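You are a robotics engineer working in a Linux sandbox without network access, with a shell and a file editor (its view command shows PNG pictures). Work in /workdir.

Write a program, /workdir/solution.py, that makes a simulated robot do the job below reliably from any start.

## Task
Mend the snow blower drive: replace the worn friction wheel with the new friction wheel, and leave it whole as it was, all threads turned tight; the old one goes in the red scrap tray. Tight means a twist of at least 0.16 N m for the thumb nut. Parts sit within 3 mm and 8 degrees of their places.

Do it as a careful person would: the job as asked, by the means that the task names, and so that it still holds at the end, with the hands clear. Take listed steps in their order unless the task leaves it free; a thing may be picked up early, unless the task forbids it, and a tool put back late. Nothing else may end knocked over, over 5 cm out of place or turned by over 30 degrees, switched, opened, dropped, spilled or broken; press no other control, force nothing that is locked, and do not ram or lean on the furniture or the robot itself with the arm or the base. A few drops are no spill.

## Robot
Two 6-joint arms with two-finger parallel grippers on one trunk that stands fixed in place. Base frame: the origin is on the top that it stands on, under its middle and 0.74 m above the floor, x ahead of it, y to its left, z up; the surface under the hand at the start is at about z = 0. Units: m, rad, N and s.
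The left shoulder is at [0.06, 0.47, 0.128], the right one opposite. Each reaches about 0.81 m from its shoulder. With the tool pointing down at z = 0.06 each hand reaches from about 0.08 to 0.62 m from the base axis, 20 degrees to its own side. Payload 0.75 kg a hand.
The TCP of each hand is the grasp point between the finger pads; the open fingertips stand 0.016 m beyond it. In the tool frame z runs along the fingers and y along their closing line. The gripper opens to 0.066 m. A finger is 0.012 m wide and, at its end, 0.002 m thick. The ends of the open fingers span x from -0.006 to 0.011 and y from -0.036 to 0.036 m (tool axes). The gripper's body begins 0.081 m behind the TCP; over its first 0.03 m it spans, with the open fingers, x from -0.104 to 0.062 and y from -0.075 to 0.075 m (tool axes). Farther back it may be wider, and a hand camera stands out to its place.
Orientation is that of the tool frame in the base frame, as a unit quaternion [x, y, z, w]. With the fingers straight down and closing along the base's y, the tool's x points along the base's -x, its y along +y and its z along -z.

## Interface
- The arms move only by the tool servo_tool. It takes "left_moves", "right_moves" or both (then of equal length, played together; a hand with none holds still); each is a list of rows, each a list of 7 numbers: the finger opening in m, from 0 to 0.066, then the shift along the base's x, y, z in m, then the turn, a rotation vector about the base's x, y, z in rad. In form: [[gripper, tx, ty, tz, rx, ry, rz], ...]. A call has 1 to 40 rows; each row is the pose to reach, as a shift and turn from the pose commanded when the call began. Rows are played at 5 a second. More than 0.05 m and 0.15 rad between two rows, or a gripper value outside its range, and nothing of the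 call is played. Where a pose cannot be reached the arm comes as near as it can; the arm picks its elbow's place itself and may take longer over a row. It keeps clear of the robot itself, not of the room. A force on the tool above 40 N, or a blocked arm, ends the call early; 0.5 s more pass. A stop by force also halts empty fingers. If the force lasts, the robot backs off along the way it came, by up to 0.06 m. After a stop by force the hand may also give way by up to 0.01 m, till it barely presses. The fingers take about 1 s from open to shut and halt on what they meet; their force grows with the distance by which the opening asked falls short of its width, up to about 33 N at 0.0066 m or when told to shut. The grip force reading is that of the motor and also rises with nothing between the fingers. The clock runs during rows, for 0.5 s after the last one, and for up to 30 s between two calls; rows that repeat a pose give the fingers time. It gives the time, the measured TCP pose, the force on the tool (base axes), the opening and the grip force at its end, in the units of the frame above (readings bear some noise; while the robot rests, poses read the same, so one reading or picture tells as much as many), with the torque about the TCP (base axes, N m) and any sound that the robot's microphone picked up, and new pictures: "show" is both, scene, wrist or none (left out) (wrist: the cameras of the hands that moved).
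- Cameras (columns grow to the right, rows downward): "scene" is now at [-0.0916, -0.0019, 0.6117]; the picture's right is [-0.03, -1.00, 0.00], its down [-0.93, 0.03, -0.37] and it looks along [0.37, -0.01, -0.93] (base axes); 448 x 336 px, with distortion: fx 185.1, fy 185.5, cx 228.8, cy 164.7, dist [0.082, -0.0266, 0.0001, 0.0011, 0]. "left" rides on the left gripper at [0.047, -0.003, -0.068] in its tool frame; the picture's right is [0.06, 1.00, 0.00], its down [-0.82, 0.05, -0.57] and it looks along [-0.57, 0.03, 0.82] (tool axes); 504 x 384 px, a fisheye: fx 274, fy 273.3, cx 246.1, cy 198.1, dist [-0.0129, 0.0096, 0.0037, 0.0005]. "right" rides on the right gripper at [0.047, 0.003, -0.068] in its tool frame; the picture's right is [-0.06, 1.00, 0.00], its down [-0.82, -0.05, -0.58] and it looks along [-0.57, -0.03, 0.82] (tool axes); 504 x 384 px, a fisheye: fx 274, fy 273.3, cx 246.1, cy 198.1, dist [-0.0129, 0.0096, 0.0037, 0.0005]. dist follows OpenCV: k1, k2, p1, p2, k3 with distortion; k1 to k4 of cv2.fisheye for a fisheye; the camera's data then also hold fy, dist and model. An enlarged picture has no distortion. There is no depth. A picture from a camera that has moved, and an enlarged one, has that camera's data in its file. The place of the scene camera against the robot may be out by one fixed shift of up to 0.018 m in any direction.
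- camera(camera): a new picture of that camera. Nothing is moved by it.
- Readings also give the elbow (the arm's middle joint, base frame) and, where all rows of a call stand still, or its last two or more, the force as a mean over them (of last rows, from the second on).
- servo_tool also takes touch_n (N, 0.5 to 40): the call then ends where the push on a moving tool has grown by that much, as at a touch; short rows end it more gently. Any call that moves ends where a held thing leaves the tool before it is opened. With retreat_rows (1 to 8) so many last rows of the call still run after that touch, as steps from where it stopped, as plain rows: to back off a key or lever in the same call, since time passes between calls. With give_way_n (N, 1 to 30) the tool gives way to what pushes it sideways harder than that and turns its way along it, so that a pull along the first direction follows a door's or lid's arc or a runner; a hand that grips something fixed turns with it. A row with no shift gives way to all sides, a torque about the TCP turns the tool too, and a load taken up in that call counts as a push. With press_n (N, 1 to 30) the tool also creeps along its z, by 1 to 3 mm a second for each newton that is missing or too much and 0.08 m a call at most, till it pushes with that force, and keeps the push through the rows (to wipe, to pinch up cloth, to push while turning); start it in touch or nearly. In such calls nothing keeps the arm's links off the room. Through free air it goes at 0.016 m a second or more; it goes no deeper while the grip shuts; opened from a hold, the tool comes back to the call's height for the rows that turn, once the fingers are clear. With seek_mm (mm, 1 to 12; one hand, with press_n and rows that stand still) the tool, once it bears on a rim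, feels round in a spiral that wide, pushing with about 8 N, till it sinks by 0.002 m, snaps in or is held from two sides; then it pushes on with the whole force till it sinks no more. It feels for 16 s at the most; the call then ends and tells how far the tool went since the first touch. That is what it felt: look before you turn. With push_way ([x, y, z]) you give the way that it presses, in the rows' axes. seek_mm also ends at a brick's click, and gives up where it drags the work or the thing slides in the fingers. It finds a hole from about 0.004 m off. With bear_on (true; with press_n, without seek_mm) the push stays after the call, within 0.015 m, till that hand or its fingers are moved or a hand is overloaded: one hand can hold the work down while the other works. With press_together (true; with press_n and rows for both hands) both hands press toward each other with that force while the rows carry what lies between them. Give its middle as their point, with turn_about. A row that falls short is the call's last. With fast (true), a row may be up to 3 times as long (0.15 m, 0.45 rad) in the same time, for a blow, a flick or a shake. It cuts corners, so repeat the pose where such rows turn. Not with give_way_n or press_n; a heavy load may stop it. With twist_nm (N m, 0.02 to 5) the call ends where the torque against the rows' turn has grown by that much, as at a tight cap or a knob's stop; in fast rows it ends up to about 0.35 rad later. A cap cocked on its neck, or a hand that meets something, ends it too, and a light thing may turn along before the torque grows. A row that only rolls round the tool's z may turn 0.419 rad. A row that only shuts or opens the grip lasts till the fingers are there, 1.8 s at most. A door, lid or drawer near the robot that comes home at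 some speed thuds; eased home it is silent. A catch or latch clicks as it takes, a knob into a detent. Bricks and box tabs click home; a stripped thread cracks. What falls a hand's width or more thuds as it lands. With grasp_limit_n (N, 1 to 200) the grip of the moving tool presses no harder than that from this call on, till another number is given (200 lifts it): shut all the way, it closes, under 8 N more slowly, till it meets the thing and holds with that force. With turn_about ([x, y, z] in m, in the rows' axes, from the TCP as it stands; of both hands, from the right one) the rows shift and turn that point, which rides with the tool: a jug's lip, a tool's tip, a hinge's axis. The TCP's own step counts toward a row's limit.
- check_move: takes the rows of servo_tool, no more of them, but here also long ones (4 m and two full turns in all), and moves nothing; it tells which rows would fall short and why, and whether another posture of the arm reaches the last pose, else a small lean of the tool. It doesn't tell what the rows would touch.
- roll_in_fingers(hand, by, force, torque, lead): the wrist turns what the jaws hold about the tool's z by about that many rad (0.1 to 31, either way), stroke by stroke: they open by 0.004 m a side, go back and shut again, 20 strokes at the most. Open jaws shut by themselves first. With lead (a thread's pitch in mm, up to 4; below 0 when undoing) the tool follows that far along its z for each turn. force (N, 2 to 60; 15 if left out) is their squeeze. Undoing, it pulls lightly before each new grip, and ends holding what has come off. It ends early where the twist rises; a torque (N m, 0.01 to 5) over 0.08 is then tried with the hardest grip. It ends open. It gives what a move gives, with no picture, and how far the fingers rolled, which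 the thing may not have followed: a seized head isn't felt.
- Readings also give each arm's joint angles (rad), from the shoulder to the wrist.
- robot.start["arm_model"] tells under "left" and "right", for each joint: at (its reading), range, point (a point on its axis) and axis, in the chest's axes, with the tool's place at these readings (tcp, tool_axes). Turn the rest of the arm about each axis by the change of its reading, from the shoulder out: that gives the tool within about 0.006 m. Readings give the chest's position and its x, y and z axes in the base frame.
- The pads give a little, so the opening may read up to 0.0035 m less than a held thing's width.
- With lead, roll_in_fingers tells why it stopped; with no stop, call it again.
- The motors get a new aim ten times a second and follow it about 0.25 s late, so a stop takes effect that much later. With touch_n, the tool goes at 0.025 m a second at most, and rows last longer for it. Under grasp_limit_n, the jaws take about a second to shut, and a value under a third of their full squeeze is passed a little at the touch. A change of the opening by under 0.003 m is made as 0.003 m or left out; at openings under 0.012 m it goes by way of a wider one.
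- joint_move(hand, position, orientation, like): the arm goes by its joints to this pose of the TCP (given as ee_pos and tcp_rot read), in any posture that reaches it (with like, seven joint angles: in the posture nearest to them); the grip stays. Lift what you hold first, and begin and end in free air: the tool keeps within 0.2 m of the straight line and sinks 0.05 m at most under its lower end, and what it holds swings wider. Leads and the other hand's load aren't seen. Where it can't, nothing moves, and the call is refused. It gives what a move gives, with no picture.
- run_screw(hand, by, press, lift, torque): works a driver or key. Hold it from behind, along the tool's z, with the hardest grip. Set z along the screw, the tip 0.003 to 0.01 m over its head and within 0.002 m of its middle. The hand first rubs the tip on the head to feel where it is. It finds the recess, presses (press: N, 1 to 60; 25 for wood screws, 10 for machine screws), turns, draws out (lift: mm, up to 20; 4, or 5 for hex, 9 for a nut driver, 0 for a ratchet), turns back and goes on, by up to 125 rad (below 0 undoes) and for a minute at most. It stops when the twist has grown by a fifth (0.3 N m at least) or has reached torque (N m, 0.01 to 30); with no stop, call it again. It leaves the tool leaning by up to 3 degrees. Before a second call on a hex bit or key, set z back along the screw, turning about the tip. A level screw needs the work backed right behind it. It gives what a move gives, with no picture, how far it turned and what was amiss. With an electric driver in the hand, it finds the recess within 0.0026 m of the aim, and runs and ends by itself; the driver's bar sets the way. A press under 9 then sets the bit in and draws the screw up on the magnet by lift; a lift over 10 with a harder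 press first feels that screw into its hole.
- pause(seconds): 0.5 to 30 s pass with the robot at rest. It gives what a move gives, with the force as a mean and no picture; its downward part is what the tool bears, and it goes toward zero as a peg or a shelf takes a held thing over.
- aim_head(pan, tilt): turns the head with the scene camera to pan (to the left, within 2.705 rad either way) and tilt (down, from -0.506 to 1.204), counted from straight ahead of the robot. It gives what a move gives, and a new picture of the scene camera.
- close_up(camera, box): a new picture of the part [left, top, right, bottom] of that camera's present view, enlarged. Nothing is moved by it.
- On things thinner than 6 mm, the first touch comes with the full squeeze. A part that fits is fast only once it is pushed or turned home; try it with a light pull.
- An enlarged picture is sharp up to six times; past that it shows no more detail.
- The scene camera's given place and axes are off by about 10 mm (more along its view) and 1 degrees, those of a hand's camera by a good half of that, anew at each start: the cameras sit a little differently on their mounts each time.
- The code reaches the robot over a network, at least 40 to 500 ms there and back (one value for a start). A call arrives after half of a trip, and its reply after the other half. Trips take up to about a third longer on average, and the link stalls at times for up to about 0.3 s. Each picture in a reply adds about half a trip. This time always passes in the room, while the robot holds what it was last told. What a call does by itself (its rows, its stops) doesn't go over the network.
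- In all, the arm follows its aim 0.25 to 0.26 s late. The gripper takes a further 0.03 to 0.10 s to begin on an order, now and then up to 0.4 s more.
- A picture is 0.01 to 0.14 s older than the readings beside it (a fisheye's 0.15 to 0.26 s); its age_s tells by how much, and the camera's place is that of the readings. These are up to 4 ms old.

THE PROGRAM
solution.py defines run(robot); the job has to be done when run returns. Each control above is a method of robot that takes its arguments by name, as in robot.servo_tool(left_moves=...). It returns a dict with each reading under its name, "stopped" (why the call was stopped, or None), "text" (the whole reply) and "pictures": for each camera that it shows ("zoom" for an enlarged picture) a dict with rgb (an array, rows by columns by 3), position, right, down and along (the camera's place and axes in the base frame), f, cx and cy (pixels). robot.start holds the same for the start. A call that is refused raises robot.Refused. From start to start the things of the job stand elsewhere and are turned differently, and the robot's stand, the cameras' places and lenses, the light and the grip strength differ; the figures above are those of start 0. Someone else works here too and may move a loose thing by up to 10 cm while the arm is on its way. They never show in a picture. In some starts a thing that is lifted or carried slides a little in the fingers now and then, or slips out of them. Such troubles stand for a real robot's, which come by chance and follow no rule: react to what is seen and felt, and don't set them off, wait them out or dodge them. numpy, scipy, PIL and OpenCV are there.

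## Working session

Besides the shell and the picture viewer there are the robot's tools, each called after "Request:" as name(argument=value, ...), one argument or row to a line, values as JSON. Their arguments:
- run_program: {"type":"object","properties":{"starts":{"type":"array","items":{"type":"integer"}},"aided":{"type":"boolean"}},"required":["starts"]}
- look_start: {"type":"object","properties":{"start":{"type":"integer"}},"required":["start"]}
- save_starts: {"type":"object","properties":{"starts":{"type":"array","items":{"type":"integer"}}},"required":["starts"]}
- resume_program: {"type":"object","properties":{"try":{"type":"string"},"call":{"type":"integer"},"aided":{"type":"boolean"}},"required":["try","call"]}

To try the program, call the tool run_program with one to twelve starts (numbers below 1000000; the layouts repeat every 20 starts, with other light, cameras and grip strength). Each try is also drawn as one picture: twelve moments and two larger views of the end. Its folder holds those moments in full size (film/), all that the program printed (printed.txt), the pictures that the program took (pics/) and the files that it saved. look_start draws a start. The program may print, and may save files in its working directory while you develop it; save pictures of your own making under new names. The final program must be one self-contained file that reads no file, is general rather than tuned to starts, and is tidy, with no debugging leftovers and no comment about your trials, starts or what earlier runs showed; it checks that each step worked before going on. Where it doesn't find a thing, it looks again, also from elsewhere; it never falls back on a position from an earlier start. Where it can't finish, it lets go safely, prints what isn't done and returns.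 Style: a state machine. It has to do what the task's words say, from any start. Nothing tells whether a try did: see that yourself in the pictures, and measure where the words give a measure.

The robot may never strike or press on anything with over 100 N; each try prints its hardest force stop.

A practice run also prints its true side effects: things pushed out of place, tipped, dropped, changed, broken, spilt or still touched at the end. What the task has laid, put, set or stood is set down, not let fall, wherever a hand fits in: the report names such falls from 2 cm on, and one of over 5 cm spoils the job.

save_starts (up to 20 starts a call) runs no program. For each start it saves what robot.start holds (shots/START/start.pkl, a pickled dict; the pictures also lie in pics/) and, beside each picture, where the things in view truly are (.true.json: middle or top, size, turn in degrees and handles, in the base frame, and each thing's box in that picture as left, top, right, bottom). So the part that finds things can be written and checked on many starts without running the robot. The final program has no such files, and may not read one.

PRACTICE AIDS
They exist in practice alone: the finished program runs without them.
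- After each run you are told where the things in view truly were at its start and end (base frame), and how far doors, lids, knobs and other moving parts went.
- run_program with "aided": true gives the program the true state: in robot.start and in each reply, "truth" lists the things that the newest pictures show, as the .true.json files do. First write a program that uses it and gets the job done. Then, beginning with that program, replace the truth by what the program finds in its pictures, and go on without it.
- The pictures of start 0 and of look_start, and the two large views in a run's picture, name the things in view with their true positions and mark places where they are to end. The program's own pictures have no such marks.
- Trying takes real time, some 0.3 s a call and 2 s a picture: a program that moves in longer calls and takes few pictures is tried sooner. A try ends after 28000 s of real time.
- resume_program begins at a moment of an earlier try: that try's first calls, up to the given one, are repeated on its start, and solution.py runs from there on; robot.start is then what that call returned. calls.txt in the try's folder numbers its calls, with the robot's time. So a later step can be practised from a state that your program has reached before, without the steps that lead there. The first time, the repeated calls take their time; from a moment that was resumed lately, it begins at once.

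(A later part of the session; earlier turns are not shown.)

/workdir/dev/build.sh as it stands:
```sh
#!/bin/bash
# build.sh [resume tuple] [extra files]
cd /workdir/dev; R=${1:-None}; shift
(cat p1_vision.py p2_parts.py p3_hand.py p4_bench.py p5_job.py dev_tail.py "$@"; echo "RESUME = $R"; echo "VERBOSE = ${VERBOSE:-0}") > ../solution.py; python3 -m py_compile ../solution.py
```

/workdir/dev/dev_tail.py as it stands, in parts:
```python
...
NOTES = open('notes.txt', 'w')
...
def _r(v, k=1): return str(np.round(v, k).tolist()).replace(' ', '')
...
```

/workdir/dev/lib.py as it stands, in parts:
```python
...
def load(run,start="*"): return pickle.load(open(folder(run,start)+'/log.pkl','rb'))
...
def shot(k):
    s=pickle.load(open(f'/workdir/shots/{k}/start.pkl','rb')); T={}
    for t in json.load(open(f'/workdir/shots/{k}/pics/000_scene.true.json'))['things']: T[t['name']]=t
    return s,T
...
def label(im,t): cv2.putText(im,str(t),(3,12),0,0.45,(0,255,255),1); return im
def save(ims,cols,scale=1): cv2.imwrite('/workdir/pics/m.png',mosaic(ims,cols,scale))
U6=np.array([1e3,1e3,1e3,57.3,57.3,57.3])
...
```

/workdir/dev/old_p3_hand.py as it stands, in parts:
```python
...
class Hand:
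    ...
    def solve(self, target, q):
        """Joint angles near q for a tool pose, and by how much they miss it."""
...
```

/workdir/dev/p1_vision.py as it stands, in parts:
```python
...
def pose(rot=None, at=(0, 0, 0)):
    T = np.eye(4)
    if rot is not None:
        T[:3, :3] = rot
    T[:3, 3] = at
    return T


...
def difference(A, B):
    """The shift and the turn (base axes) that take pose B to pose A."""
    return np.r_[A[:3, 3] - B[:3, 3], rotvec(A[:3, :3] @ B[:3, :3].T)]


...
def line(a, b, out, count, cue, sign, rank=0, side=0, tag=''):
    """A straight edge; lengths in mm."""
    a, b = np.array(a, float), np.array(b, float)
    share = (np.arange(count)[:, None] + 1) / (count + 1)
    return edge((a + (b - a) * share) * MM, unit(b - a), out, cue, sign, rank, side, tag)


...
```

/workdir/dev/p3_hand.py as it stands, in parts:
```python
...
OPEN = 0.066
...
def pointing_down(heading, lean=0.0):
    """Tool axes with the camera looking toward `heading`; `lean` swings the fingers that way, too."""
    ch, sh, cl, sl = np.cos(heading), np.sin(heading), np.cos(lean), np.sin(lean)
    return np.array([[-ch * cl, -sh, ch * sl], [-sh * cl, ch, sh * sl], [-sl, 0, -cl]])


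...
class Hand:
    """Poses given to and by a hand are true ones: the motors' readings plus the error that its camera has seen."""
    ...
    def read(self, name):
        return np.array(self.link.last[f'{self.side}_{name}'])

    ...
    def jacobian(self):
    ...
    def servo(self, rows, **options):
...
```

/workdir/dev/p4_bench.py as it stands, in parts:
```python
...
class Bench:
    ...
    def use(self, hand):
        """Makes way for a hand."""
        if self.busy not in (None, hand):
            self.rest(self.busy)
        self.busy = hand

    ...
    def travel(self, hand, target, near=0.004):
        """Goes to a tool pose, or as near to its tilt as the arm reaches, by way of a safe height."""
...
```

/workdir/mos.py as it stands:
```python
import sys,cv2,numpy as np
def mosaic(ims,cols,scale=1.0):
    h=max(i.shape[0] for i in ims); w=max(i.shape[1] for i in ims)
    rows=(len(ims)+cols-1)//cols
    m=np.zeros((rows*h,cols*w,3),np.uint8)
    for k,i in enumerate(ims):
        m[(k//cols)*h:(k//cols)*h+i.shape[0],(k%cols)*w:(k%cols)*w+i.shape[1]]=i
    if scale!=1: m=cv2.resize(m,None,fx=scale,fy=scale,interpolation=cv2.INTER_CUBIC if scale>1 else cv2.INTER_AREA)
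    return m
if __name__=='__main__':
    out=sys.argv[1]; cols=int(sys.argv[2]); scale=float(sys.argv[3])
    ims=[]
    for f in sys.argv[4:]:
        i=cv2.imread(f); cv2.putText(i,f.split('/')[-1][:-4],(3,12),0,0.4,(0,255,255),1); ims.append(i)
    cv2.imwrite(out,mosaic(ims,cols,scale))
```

```bash
cd /workdir/dev; cat > je.py <<'E'
# je.py run start from to base : commanded and achieved joint changes
from lib import *
import lib
def rd(o,s): return pose(Rotation.from_quat(o[s+'_tcp_rot']).as_matrix(),o[s+'_ee_pos'])
class L0: pass
def series(run,st,base=0):
    L=load(run,st); link=L0(); link.last={**shot(int(st)%20)[0],**L[0][2]}
    H={s:Hand(link,s) for s in('left','right')}; out=[]
    for i,(n,k,o) in enumerate(L):
        if n=='servo_tool':
            s='left' if 'left_moves' in k else 'right'; rows=np.array(k[s+'_moves']); h=H[s]
            J0=h.jacobian(); q0=h.joints; T0=h.reading; link.last.update(o); J=(J0+h.jacobian())/2
            out.append(dict(n=i+base,side=s,rows=rows,ask=np.linalg.solve(J,rows[-1,1:]),got=h.joints-q0,q=h.joints,stop=o['stopped'],k=k,w=h.width,got2=np.linalg.solve(J,difference(h.reading,T0)),F=h.read('wrist_force'),T=h.read('torque'),J=h.jacobian()))
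        else: link.last.update(o)
    return out
if __name__=='__main__':
    run,st,a,b,base=int(sys.argv[1]),sys.argv[2],int(sys.argv[3]),int(sys.argv[4]),int(sys.argv[5])
    e=np.zeros(6); f=lambda v:' '.join('%4.0f'%x for x in v*1e3)
    for x in series(run,st,base):
        if a<=x['n']<=b:
            if x['stop']: e=0*e
            else: e+=x['ask']-x['got']
            print(x['n'],'ask',f(x['ask']),'| got',f(x['got']),'| e',f(e),'| tau',' '.join('%5.2f'%t for t in x['J'].T@np.r_[x['F'],x['T']]),'STOP' if x['stop'] else '')
E
python3 je.py 16 4 453 479 361; python3 je.py 16 4 388 415 361
```

```text
454 ask   -3   -7    6    7   -0    2 | got    0    0    1    6   -6   -2 | e   -3   -7    5    1    6    4 | tau  0.16  1.07 -0.35  0.02 -0.89  0.01 
455 ask   -7   -9    7    3    3    4 | got   -1   -2    6    7    5    0 | e  -10  -14    5   -3    4    8 | tau  0.11  0.85 -0.60  0.01 -1.01 -0.02 
456 ask    5   -5  -18   -6    4    3 | got   -2   -1   -6   -7    7    7 | e   -3  -18   -6   -1    1    4 | tau -0.28  2.27  1.39 -0.10  0.08 -0.03 
457 ask    3   -6   19    0   -9   -6 | got    2   -7    7    3  -16    0 | e   -2  -17    5   -4    8   -2 | tau -0.42  0.78 -0.98 -0.13 -1.35  0.05 
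458 ask    2   21  -17   -3   10   -4 | got    0    0   -8    0   16  -11 | e   -1    4   -4   -7    2    5 | tau -0.03  1.99  2.31 -0.02  1.07  0.03 
459 ask    2    5   48   -3  -40    9 | got    0    0   43   -5  -46    7 | e    1    8    1   -5    9    7 | tau  0.14  0.82 -0.13  0.00 -0.54 -0.06 
461 ask  -12    5  -18   11    7  -11 | got   -2    1   -9   10   13   -1 | e   -9   12   -8   -4    3   -4 | tau -0.12  1.90  2.31 -0.08  1.10  0.04 
462 ask    1    3   -0   -2   -2   -3 | got    0    2    0    0   -4    0 | e   -8   13   -8   -6    5   -7 | tau  0.11  1.45  1.70  0.05  0.79  0.07 
463 ask    7    3    1   -5    2   -4 | got    0    0    0   -5   -2   -9 | e   -1   16   -7   -6    9   -1 | tau  0.11  1.21  0.68  0.06 -0.01  0.04 
464 ask    2    2    0    3    4    7 | got    3    4    0    0    4    0 | e   -2   14   -7   -3    9    5 | tau -0.07  0.68  0.46  0.06  0.06  0.03 
465 ask  -10  -10   -0    6    0    6 | got   -1    0    0    5    3    0 | e  -11    4   -7   -2    7   11 | tau -0.17  1.55  0.97 -0.06  0.04 -0.00 
466 ask   -2   -4   16   -8  -11    7 | got   -4    0    4   -3  -10    9 | e   -8    0    5   -7    5    9 | tau -0.18  1.10 -0.12 -0.04 -0.70 -0.04 
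467 ask    6   -2    3    5    0   -8 | got    0    0    3    0    3    0 | e   -2   -2    5   -2    3    1 | tau  0.12  1.37  0.61  0.05 -0.20 -0.00 
468 ask    2   -1    0    1   -3   -2 | got    0    0    0    2   -1   -2 | e    0   -3    6   -3    1    2 | tau  0.13  0.91 -0.14  0.04 -0.60  0.05 
469 ask    2   -0  -16   -1   -1   -2 | got    2    0    2    0   -7    0 | e   -0   -4  -13   -4    7   -1 | tau  0.20  1.90  1.59  0.06  0.43  0.04 
470 ask   -1   -2   -1   -2    4   -0 | got    0    0   -2    1    0   -4 | e   -1   -6  -11   -7   11    3 | tau  0.25  1.69  0.85  0.10 -0.20  0.07 
471 ask   -0    5  147   -2 -148    0 | got    2    0   11    0  -16    0 | e   -0   -0   -0   -0    0    0 | tau  0.21  1.51  0.77  0.04 -0.13 -0.05 STOP
472 ask   -1   18  115   -2 -123    1 | got    0    0  127   -3 -138    0 | e   -1   18  -12    1   15    1 | tau  0.48  0.74 -0.06  0.19 -0.40  0.05 
473 ask   -1   18  -12    0   15   -1 | got    0   13    2   -4   14    0 | e   -0    0   -0    0    0    0 | tau  0.05  0.13  0.03 -0.02 -0.05 -0.01 STOP
474 ask   -1    2  -11    4   -2    1 | got    0    0    0    2    0    0 | e   -0    0   -0    0    0    0 | tau  0.22  1.72  1.06  0.07  0.04  0.00 STOP
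475 ask   -1    4  -22    1  -10    5 | got    0    2   -5    0  -12    2 | e   -1    2  -17    1    2    3 | tau -0.24  1.85  2.07 -0.13  0.89 -0.03 
476 ask   -2    3   -2    3    7   -7 | got    0    2   -7    2   10    0 | e   -2    2  -12    2   -2   -5 | tau  0.03  1.94  2.31 -0.01  0.99  0.01 
477 ask   -2   -3   15    1   -5   -1 | got    0    2    3    0  -12    0 | e   -4   -3    0    3    5   -5 | tau -0.05  1.46  0.25 -0.04 -0.50  0.01 
478 ask   -3    0  -10    4   10   -1 | got   -2    0   -7    5   24   -2 | e   -5   -2   -3    2   -9   -5 | tau  0.09  1.80  2.23  0.03  0.97  0.04 
479 ask    1  -15   11   -6  -17    0 | got    0    0    7   -3  -27   -1 | e   -3  -17    1   -1    1   -3 | tau  0.17  1.50  0.19  0.06 -0.58  0.02 
388 ask    3  -13   12   -9   -6    7 | got    1    0    0  -10   -2    0 | e    2  -13   12    1   -4    7 | tau  0.04  1.72  1.08  0.07  0.08 -0.03 
389 ask    2  -11   10    1   -3    7 | got    2    0    0    0    3    0 | e    2  -24   22    2  -10   15 | tau  0.57  1.89  0.75  0.26 -0.37 -0.04 
391 ask   -7   -1  -21    9   13    3 | got    0    0  -13    7   13    7 | e   -4  -25   14    3  -10   10 | tau  0.23  2.45  1.65  0.16  0.18 -0.00 
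392 ask   -3   -3   15   -7   -6   -4 | got   -2   -2    2   -4   -7    0 | e   -5  -26   27    0   -9    6 | tau -0.15  1.22 -0.09 -0.03 -0.81  0.01 
393 ask    5   -3    8    0   -1   -2 | got    0    0   14    0   -6    0 | e   -0  -29   21    0   -4    4 | tau  0.04  1.76  0.20  0.07 -0.81  0.02 
394 ask    2   -1  -17    0    7   -3 | got    0    0   -7    0   13   -2 | e    2  -29   11    1   -9    3 | tau -0.09  2.47  1.53 -0.01  0.01  0.04 
395 ask    1   -1    0    1   -5   -1 | got    0   -1   -3    0   -9   -1 | e    3  -30   15    1   -6    2 | tau -0.23  2.13  0.62  0.00 -0.57  0.03 
396 ask    1    0   46    2  -33    8 | got    2   -2   38    4  -37    0 | e    2  -27   23   -1   -2   10 | tau  0.08  1.78 -0.10 -0.00 -1.07 -0.03 
398 ask  -11    0    0   -0    3    1 | got   -2    0    9   -4    4    1 | e   -7  -27   14    3   -3   10 | tau  0.39  2.35  0.78  0.21 -0.61  0.01 
399 ask   -0    1  -11    3   -4   -2 | got    0   -2   -2    4   -4    0 | e   -7  -24    5    2   -3    7 | tau  0.29  2.54  1.67  0.13  0.13 -0.02 
400 ask    0   16   -7    0    5   -6 | got   -1    0   -2    0    0    0 | e   -6   -9   -0    2    2    2 | tau -0.48  2.01  1.53 -0.16  0.32  0.01 
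401 ask   10    3   -7   -2    5   -0 | got    0    0  -19    0   18   -3 | e    4   -6   12   -0  -11    4 | tau -0.21  2.41  2.42 -0.01  0.89 -0.01 
402 ask    2    2   16   -4  -14    6 | got    3    0   12   -2  -25    0 | e    3   -4   17   -2    0   11 | tau -0.21  1.06  0.20 -0.01 -0.36  0.01 
403 ask   -6    2    9    3    3    2 | got    0    2   12    0    9    3 | e   -3   -4   13    1   -6   10 | tau -0.14  1.67  1.38 -0.02  0.38 -0.04 
404 ask   -5    1  -15    4   -5   -5 | got   -2    2  -12    4    0   -1 | e   -5   -5   11    0  -11    6 | tau  0.36  2.04  2.30  0.21  0.99  0.04 
405 ask    1   -0   11   -5   -3    4 | got    0    0   11   -2  -17    0 | e   -4   -5   11   -3    3   11 | tau -0.06  1.84  0.93  0.00 -0.18 -0.04 
406 ask    2  -13  -12   -0   14    1 | got    0    0   -9   -2   24    1 | e   -2  -18    9   -1   -7   11 | tau -0.04  2.60  1.86  0.02  0.26 -0.01 
407 ask    1   -0   13    1  -11   -2 | got   -1    0    5    2  -19    0 | e    0  -19   17   -2    1    9 | tau  0.16  1.78  0.31  0.06 -0.72  0.00 
408 ask    1   16  130   -2 -138    6 | got    3   -2  136   -2 -140    4 | e   -2   -0   11   -2    3   10 | tau  0.29  0.71 -0.40  0.08 -0.69 -0.04 
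409 ask   -3   19   -9    1    3    4 | got    0    8    2    2   -3    2 | e   -0   -0    0   -0    0    0 | tau -0.00  0.99  0.47  0.04 -0.07 -0.00 STOP
410 ask   -2   10   -9   -1    7    2 | got    0    4   -3    0    3    0 | e   -2    6   -6   -1    4    2 | tau  0.22  1.69  1.38  0.16  0.28  0.01 
411 ask  -11    8   -0   -0   -8    2 | got   -3   10   -4    3   -3    0 | e  -10    3   -2   -4   -0    3 | tau  1.22  1.21  0.65  0.52 -0.02 -0.03 
412 ask   10  -19   13   -4    0    1 | got    0    0    4   -3   -2    1 | e    0  -16    6   -6    2    3 | tau -0.30  1.33 -0.24 -0.07 -0.87  0.02 
413 ask    1   -4   -3   -3    0   -0 | got    3    0    1   -7   -2    0 | e   -1  -20    2   -2    4    3 | tau  0.41  1.83 -0.64  0.20 -1.50  0.01 
414 ask  -10   -3   -9    7    2   -0 | got    0    0   -1    2    2    2 | e  -11  -22   -6    3    4    1 | tau  0.40  2.16  0.77  0.20 -0.43 -0.00 
415 ask   -1   -1   -3    4    3   -3 | got   -2   -1    0    3    0    0 | e  -11  -23   -9    4    7   -3 | tau  0.39  2.51  0.78  0.18 -0.61  0.04 
```

```bash
cd /workdir/dev; cat > jr.py <<'E'
from je import *
import matplotlib; matplotlib.use('Agg'); import matplotlib.pyplot as plt
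fig,ax=plt.subplots(3,6,figsize=(20,10))
for row,(run,st,side) in enumerate([(15,'4','right'),(15,'0','right'),(15,'5','left')]):
    S=[x for x in series(run,st) if x['side']==side]
    P=[[] for _ in range(6)]; sg=np.zeros(6); prevstop=True
    for x in S:
        small=np.abs(x['ask']).max()<0.06 and not x['stop'] and not prevstop and np.ptp(x['rows'][:,0])==0 and np.abs(x['ask']).max()>0
        for j in range(6):
            if small: P[j].append((x['ask'][j],x['got2'][j],sg[j]))
        sg=np.where(np.abs(x['got'])>0.0025,np.sign(x['got']),sg); prevstop=bool(x['stop'])
    for j in range(6):
        p=np.array(P[j]); a=ax[row,j]; a.scatter(p[:,0]*1e3,p[:,1]*1e3,c=np.where(p[:,2]>0,'r','b'),s=10); a.plot([-40,40],[-40,40],'k',lw=.5); a.set_xlim(-40,40); a.set_ylim(-40,40); a.grid(); a.set_title(f'{st} {side} j{j} red=last move +')
plt.tight_layout(); plt.savefig('/workdir/pics/m.png',dpi=80)
E
python3 jr.py
```

```text
Traceback (most recent call last):
  File "/workdir/dev/jr.py", line 2, in <module>
    import matplotlib; matplotlib.use('Agg'); import matplotlib.pyplot as plt
    ^^^^^^^^^^^^^^^^^
ModuleNotFoundError: No module named 'matplotlib'
```

View /workdir/pics/m.png

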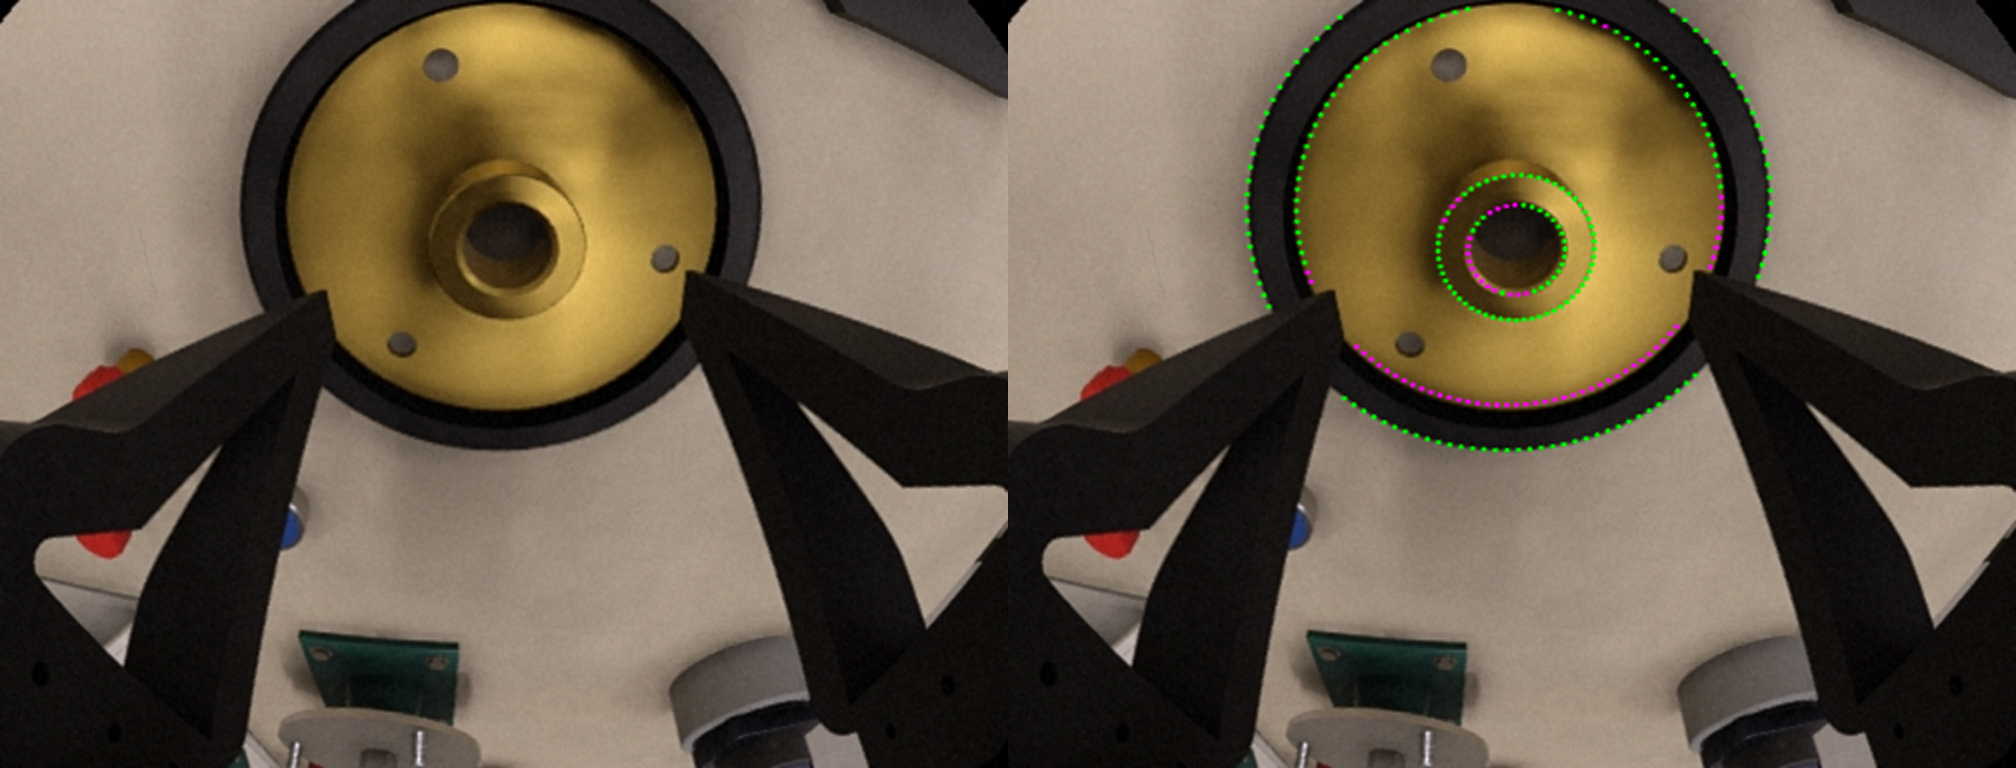

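```bash
cd /workdir/dev; rm -f ../pics/m.png; cat > jr.py <<'E'
from je import *
ims=[]
for row,(run,st,side) in enumerate([(15,'4','right'),(15,'0','right'),(15,'5','left')]):
    S=[x for x in series(run,st) if x['side']==side]
    P=[[] for _ in range(6)]; sg=np.zeros(6); prevstop=True
    for x in S:
        small=np.abs(x['ask']).max()<0.06 and not x['stop'] and not prevstop and np.ptp(x['rows'][:,0])==0 and np.abs(x['ask']).max()>0
        for j in range(6):
            if small: P[j].append((x['ask'][j],x['got2'][j],sg[j]))
        sg=np.where(np.abs(x['got'])>0.0025,np.sign(x['got']),sg); prevstop=bool(x['stop'])
    for j in range(6):
        im=np.full((240,240,3),255,np.uint8)
        for t in range(0,241,40): cv2.line(im,(t,0),(t,240),(220,220,220)); cv2.line(im,(0,t),(240,t),(220,220,220))
        cv2.line(im,(0,240),(240,0),(0,0,0))
        for a,g,s in P[j]: cv2.circle(im,(int(120+a*4e3),int(120-g*4e3)),2,(0,0,255) if s>0 else (255,0,0),-1)
        cv2.putText(im,f'{st} {side} j{j}',(3,12),0,.45,(0,0,0)); ims.append(im)
save(ims,6,1)
E
python3 jr.py
```

```text
(no output)
```

View /workdir/pics/m.png

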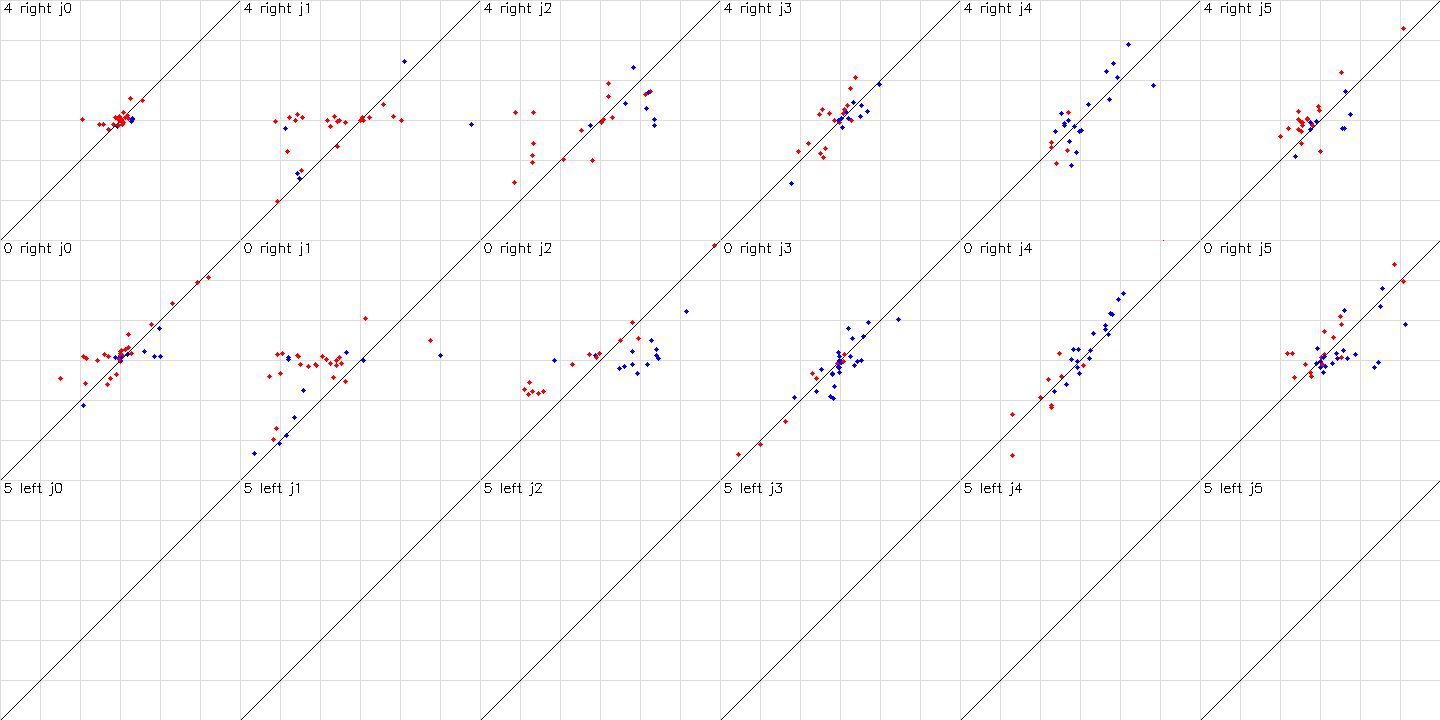

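```bash
cd /workdir/dev; cat > x4.py <<'E'
def experiment(job):
    hand=job.hands[0]; hand.opening=OPEN
    job.travel(hand,pose(pointing_down(1.0),(0.24,0.0,0.2)))
    def step(tag,d,rows=3,**k):
        T0,q0=hand.reading,hand.joints; J=hand.jacobian()
        hand.servo([[OPEN,*(d*min(1,(i+1)/max(1,rows-1)))] for i in range(rows)],**k)
        got=difference(hand.reading,T0)
        print(tag,'ask',_r(np.linalg.solve(J,d)*1e3,0),'dj',_r((hand.joints-q0)*1e3,0),'dx',_r(got[:3]*1e3),'F',_r(hand.read('wrist_force')),file=NOTES,flush=True)
    for i in range(3): step('rest',np.zeros(6))
    for j in (4,3,0):
        for s in (1,-1):
            for i in range(7): step(f'j{j}',hand.jacobian()[:,j]*0.002*s*(1.5 if j==0 else 1))
    for s in (-1,1,-1):
        for i in range(10): step('z',np.array([0,0,0.003*s,0,0,0]),4)
    for i in range(3): step('rest',np.zeros(6))
E
VERBOSE=0 ./build.sh "(16,4,422)" x4.py
```

```text
(no output)
```

Request:
resume_program(
  try="016_start4",
  call=422,
  aided=true,
)

```text
start 4: the program ran to its end; ended at 1018 s after 81 calls; force stops 0; side effects: none; picture: runs/017_start4/film.png
truly, at the start (base frame, m): new friction wheel middle [0.192, -0.284, 0.012], turned -155.0 degrees; clamp plate middle [0.24, 0.0, 0.061], turned -90.0 degrees; thumb nut middle [0.29, 0.0, 0.073], turned -90.0 degrees; thumb nut middle [0.215, 0.043, 0.073], turned -90.0 degrees; thumb nut middle [0.215, -0.043, 0.073], turned -90.0 degrees; ball bearing middle [0.24, 0.0, 0.111], turned -90.0 degrees; worn friction wheel middle [0.24, 0.0, 0.062], turned -90.0 degrees; scrap top [0.23, 0.27, 0.004], turned -90.0 degrees; leaflet middle [0.463, 0.149, 0.133], turned -88.0 degrees; red scrap tray middle [0.23, 0.27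, 0.013], turned -90.0 degrees
truly, at the end (base frame, m): new friction wheel middle [0.241, 0.0, 0.062], turned -90.0 degrees; clamp plate middle [0.4, 0.531, 0.008], turned 60.0 degrees; thumb nut middle [0.357, -0.16, 0.017], turned -171.0 degrees; thumb nut middle [0.294, 0.486, 0.017], turned -22.0 degrees; thumb nut middle [0.324, -0.227, 0.017], turned -123.0 degrees; ball bearing middle [0.282, -0.164, 0.006], turned -142.0 degrees; worn friction wheel middle [0.231, 0.27, 0.016], turned -120.0 degrees; scrap top [0.23, 0.27, 0.004], turned -90.0 degrees; leaflet middle [0.463, 0.149, 0.133], turned -88.0 degrees; red scrap tray middle [0.23, 0.27, 0.013], turned -90.0 degrees
wall 28
```

```bash
cd /workdir/dev; cat ../runs/017_start4/notes.txt | sed 's/\.0\([],]\)/\1/g'
```

```text
rest ask [0,-0,-0,0,0,-0] dj [0,-2,0,0,0,0] dx [0,-0.2,0.1] F [1.1,5.8,2.2]
rest ask [0,-0,-0,0,0,-0] dj [0,0,0,0,0,0] dx [0.1,-0.2,0.2] F [2.2,5.9,1.6]
rest ask [0,-0,-0,0,0,-0] dj [0,-1,1,0,0,0] dx [0,-0.1,0.1] F [1.9,5.2,1.1]
j4 ask [-0,-0,0,0,2,-0] dj [0,0,0,2,0,-1] dx [0,0,0.2] F [0.8,4.1,0.4]
j4 ask [0,0,-0,-0,2,0] dj [0,0,0,1,11,0] dx [-0.9,-2.3,0.1] F [0.6,0.9,-1.5]
j4 ask [-0,-0,0,-0,2,-0] dj [-2,0,0,0,0,0] dx [0.1,0,0.3] F [0.5,1.1,-0.4]
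j4 ask [0,0,0,0,2,0] dj [0,-2,0,0,0,0] dx [0,-0.1,0.2] F [2,1.3,-0.2]
j4 ask [-0,-0,0,0,2,0] dj [0,0,0,0,0,0] dx [0.5,-0.1,0.1] F [1.3,5,2.3]
j4 ask [-0,-0,0,0,2,0] dj [0,0,0,0,12,0] dx [-0.5,-2.1,0.4] F [-0.7,-1.7,-3]
j4 ask [0,0,-0,0,2,0] dj [0,0,0,0,0,0] dx [0.1,0.1,0.2] F [-0.2,0.5,0.1]
j4 ask [-0,-0,0,-0,-2,-0] dj [-2,0,0,0,0,0] dx [0.1,0,0.2] F [-0.8,0.2,-1]
j4 ask [0,-0,0,0,-2,0] dj [0,-2,-1,0,0,0] dx [0.1,-0.1,0.1] F [-0.1,0.5,-0.9]
j4 ask [0,0,-0,-0,-2,0] dj [0,0,-4,0,2,0] dx [-0.3,-0.1,1.4] F [-0.6,-2.7,-2.6]
j4 ask [0,0,0,-0,-2,-0] dj [0,0,4,6,-14,0] dx [0,2.5,-1] F [0.6,3.6,1.3]
j4 ask [0,0,-0,-0,-2,0] dj [0,0,0,0,1,0] dx [0,-0.5,0.3] F [-0.6,0.6,-1.3]
j4 ask [0,0,-0,-0,-2,0] dj [0,0,0,-4,-3,0] dx [1.1,0.7,0.3] F [0.6,2.5,1.2]
j4 ask [0,0,-0,0,-2,0] dj [0,0,0,0,0,0] dx [0.1,0,0.1] F [0.8,1.2,-0.4]
j3 ask [-0,0,-0,2,0,-0] dj [0,0,0,0,0,0] dx [0,0,0.1] F [0,0.7,0]
j3 ask [-0,0,-0,2,0,-0] dj [0,0,0,2,0,0] dx [-0.2,0.2,0.1] F [1.2,1.6,0.2]
j3 ask [-0,0,0,2,0,-0] dj [0,-2,0,0,0,0] dx [0,-0.1,0.1] F [0.5,1.7,0.9]
j3 ask [-0,0,-0,2,0,-0] dj [0,0,0,0,0,0] dx [-0.1,0.1,0] F [0.2,-0.6,-0.5]
j3 ask [-0,0,-0,2,0,-0] dj [0,0,0,10,0,0] dx [-2,0.7,0.1] F [0.7,0,0]
j3 ask [-0,0,-0,2,0,-0] dj [0,0,-2,0,0,0] dx [0.1,0,0.1] F [-0.2,0.6,0]
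j3 ask [-0,0,-0,2,0,-0] dj [0,0,0,0,0,0] dx [0,0,0.1] F [0.4,1.5,0.6]
j3 ask [0,-0,0,-2,-0,0] dj [0,0,0,0,0,0] dx [0,0,0.1] F [0.6,1.3,-0.5]
j3 ask [0,-0,0,-2,-0,0] dj [0,0,0,0,0,0] dx [0,0,0.1] F [0.1,-0.8,-1]
j3 ask [0,-0,0,-2,-0,0] dj [0,0,0,0,0,0] dx [0,0,0.5] F [0.6,-1,-1.1]
j3 ask [0,-0,0,-2,-0,0] dj [0,0,0,-7,0,0] dx [1.2,-0.6,0] F [1.1,1.4,-0.1]
j3 ask [0,0,0,-2,-0,0] dj [0,0,0,0,0,0] dx [0,0,0.1] F [0.5,1.1,-0.4]
j3 ask [0,0,0,-2,-0,0] dj [-2,-1,0,0,0,0] dx [0,0,0.1] F [0.3,0,-0.2]
j3 ask [0,0,-0,-2,0,0] dj [0,0,0,-5,0,0] dx [1.1,-0.4,0] F [0.1,0.7,0.4]
j0 ask [3,0,-0,-0,0,-0] dj [0,0,0,0,-2,0] dx [0.1,0.1,0] F [0.8,2.6,1.7]
j0 ask [3,0,-0,0,0,-0] dj [2,0,0,0,4,0] dx [-0.2,-0.4,0] F [-1,-2.1,-0.3]
j0 ask [3,0,-0,0,0,-0] dj [2,0,0,0,0,0] dx [-1.3,0.4,0.2] F [-0.6,-0.5,-0.8]
j0 ask [3,0,-0,-0,0,-0] dj [3,0,-2,0,1,0] dx [-1.2,0.6,0.1] F [-0.1,-1.5,-1.2]
j0 ask [3,-0,0,0,-0,-0] dj [2,0,0,0,-3,0] dx [-1.4,0.8,0.2] F [-0.7,-0.5,0.1]
j0 ask [3,0,-0,-0,0,-0] dj [5,0,0,0,3,0] dx [-2.1,0.4,0.2] F [-0.2,-1.5,-1]
j0 ask [3,0,-0,-0,0,-0] dj [2,0,0,0,0,0] dx [-0.9,0.6,-0.1] F [-0.1,-2.3,-1.4]
j0 ask [-3,0,-0,-0,0,0] dj [0,0,0,0,-1,0] dx [0,0.1,0.1] F [1.2,0.4,1.1]
j0 ask [-3,-0,0,0,-0,0] dj [0,0,0,0,0,0] dx [0,0,0] F [0.2,-0.8,-0.7]
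j0 ask [-3,-0,0,0,-0,0] dj [0,0,0,0,0,0] dx [0,0,0.1] F [-0.7,-0.1,0]
j0 ask [-3,-0,0,0,-0,0] dj [-2,0,0,0,0,-2] dx [1.2,-0.3,0] F [0.6,2.4,2.1]
j0 ask [-3,0,-0,-0,0,-0] dj [-3,0,0,0,0,0] dx [1.2,-0.6,-0.2] F [0.8,0.6,1.9]
j0 ask [-3,-0,0,-0,-0,0] dj [-4,0,0,0,0,0] dx [1.3,-0.5,0.3] F [-0.8,0.4,0.6]
j0 ask [-3,-0,0,0,-0,-0] dj [-3,0,0,0,0,0] dx [1.7,-0.8,-0.2] F [-0.4,-1.9,0.3]
z ask [0,-3,15,0,-12,1] dj [0,0,0,0,-6,0] dx [0.5,0.8,0.1] F [1.3,2,1.4]
z ask [0,-3,15,0,-12,1] dj [0,0,18,0,-14,0] dx [0.4,0.5,-4.7] F [0.9,3.3,2.5]
z ask [0,-2,14,0,-12,0] dj [0,0,14,0,-12,0] dx [0,-0.3,-4.7] F [1.1,2.8,1.4]
z ask [0,-2,14,0,-12,0] dj [0,-2,14,0,-12,0] dx [0.1,0.2,-3.5] F [1,4.3,1.5]
z ask [0,-2,13,0,-11,0] dj [0,0,22,0,-16,0] dx [0.1,-0.6,-6.6] F [0.9,5.2,1.4]
z ask [0,-2,13,0,-11,0] dj [-2,0,9,0,-7,0] dx [0,0.1,-2] F [2,4.5,1.2]
z ask [0,-1,12,0,-11,0] dj [0,-2,14,0,-14,0] dx [0.1,0.4,-3.8] F [1.6,4.6,1.1]
z ask [0,-1,12,0,-11,0] dj [0,0,9,0,-8,0] dx [0.3,-0.2,-2.2] F [2.2,4.1,0.9]
z ask [0,-1,12,0,-11,0] dj [0,-2,15,0,-13,0] dx [-0.1,-0.2,-4.4] F [1.5,5.6,0.4]
z ask [0,-1,11,0,-11,0] dj [0,0,14,0,-12,0] dx [-0.1,-0.3,-4] F [1.4,5.1,1.2]
z ask [-0,1,-11,-0,10,-0] dj [0,0,0,0,9,0] dx [-0.5,-1.8,0.4] F [-0.7,-0.9,-1.7]
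z ask [-0,1,-11,-0,10,-0] dj [0,-1,-3,0,7,0] dx [-0.3,-0.7,1.6] F [-0.5,-0.6,-1.7]
z ask [-0,1,-11,-0,10,-0] dj [0,0,-12,2,10,0] dx [0.1,0.2,3.9] F [-0.1,-0.9,-1.5]
z ask [-0,1,-12,-0,11,-0] dj [0,0,-18,0,14,0] dx [0.1,0.1,5] F [-0.9,-1.8,-1.5]
z ask [-0,1,-12,-0,11,-0] dj [0,0,-14,0,13,0] dx [0,0.1,4.2] F [-1.4,-0.9,-1.1]
z ask [-0,1,-12,-0,11,-0] dj [0,0,-17,0,12,0] dx [-0.2,0.4,5.4] F [-0.4,-2.4,-1.9]
z ask [-0,2,-13,-0,11,-0] dj [0,0,-16,0,14,-2] dx [0.2,-0.2,4.9] F [-0.9,-1.9,-1.7]
z ask [-0,2,-13,-0,11,-0] dj [0,0,-10,-2,10,0] dx [-0.1,-0.5,2.8] F [-1.4,-2.9,-1.4]
z ask [-0,2,-14,-0,12,-0] dj [0,0,-20,0,12,0] dx [0.3,0.5,5.8] F [-1.6,-3.4,-2]
z ask [-0,2,-14,-0,12,-1] dj [0,1,-17,0,14,0] dx [0,0.1,4.3] F [-1.1,-2,-2.5]
z ask [0,-3,15,0,-12,1] dj [0,0,7,0,-14,0] dx [0.7,1.5,-1.9] F [1.2,2.3,1.5]
z ask [0,-3,15,0,-12,1] dj [-2,0,19,2,-14,0] dx [0.2,0.1,-5.5] F [0.7,3.1,0.9]
z ask [0,-2,14,0,-12,0] dj [0,0,14,0,-10,0] dx [-0.2,-0.3,-4.2] F [2.1,3.7,1.5]
z ask [0,-2,14,0,-11,0] dj [0,-1,11,0,-12,0] dx [0.4,0.7,-3.2] F [0.7,3.5,1.4]
z ask [0,-2,13,0,-11,0] dj [0,0,10,0,-9,0] dx [-0.1,-0.2,-2.8] F [0.5,3.2,0.4]
z ask [0,-2,13,0,-11,0] dj [0,0,21,0,-16,0] dx [-0.2,-0.4,-5.8] F [2,5.1,0.9]
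z ask [0,-1,12,0,-11,0] dj [0,-2,9,0,-8,0] dx [0.4,0.2,-2.7] F [1.9,4.2,1.7]
z ask [0,-1,12,0,-11,0] dj [0,0,12,0,-11,0] dx [0,0,-3.3] F [2.2,3.7,1.2]
z ask [0,-1,12,0,-11,0] dj [0,0,10,0,-10,2] dx [0.2,0.1,-2.7] F [1.6,3.5,0.6]
z ask [0,-1,12,0,-11,0] dj [0,-2,16,0,-13,0] dx [-0.2,-0.4,-4.4] F [2.2,4.4,1.3]
rest ask [0,-0,-0,0,0,-0] dj [0,0,2,0,0,0] dx [0,-0.1,0.1] F [1.2,4,1.9]
rest ask [0,-0,-0,0,0,-0] dj [0,0,0,0,0,0] dx [-0.1,-0.2,0.1] F [1.4,3.6,-0.6]
rest ask [0,-0,-0,0,0,-0] dj [0,-2,0,0,-1,0] dx [0,-0.1,0.1] F [1.1,3.2,0.3]
```

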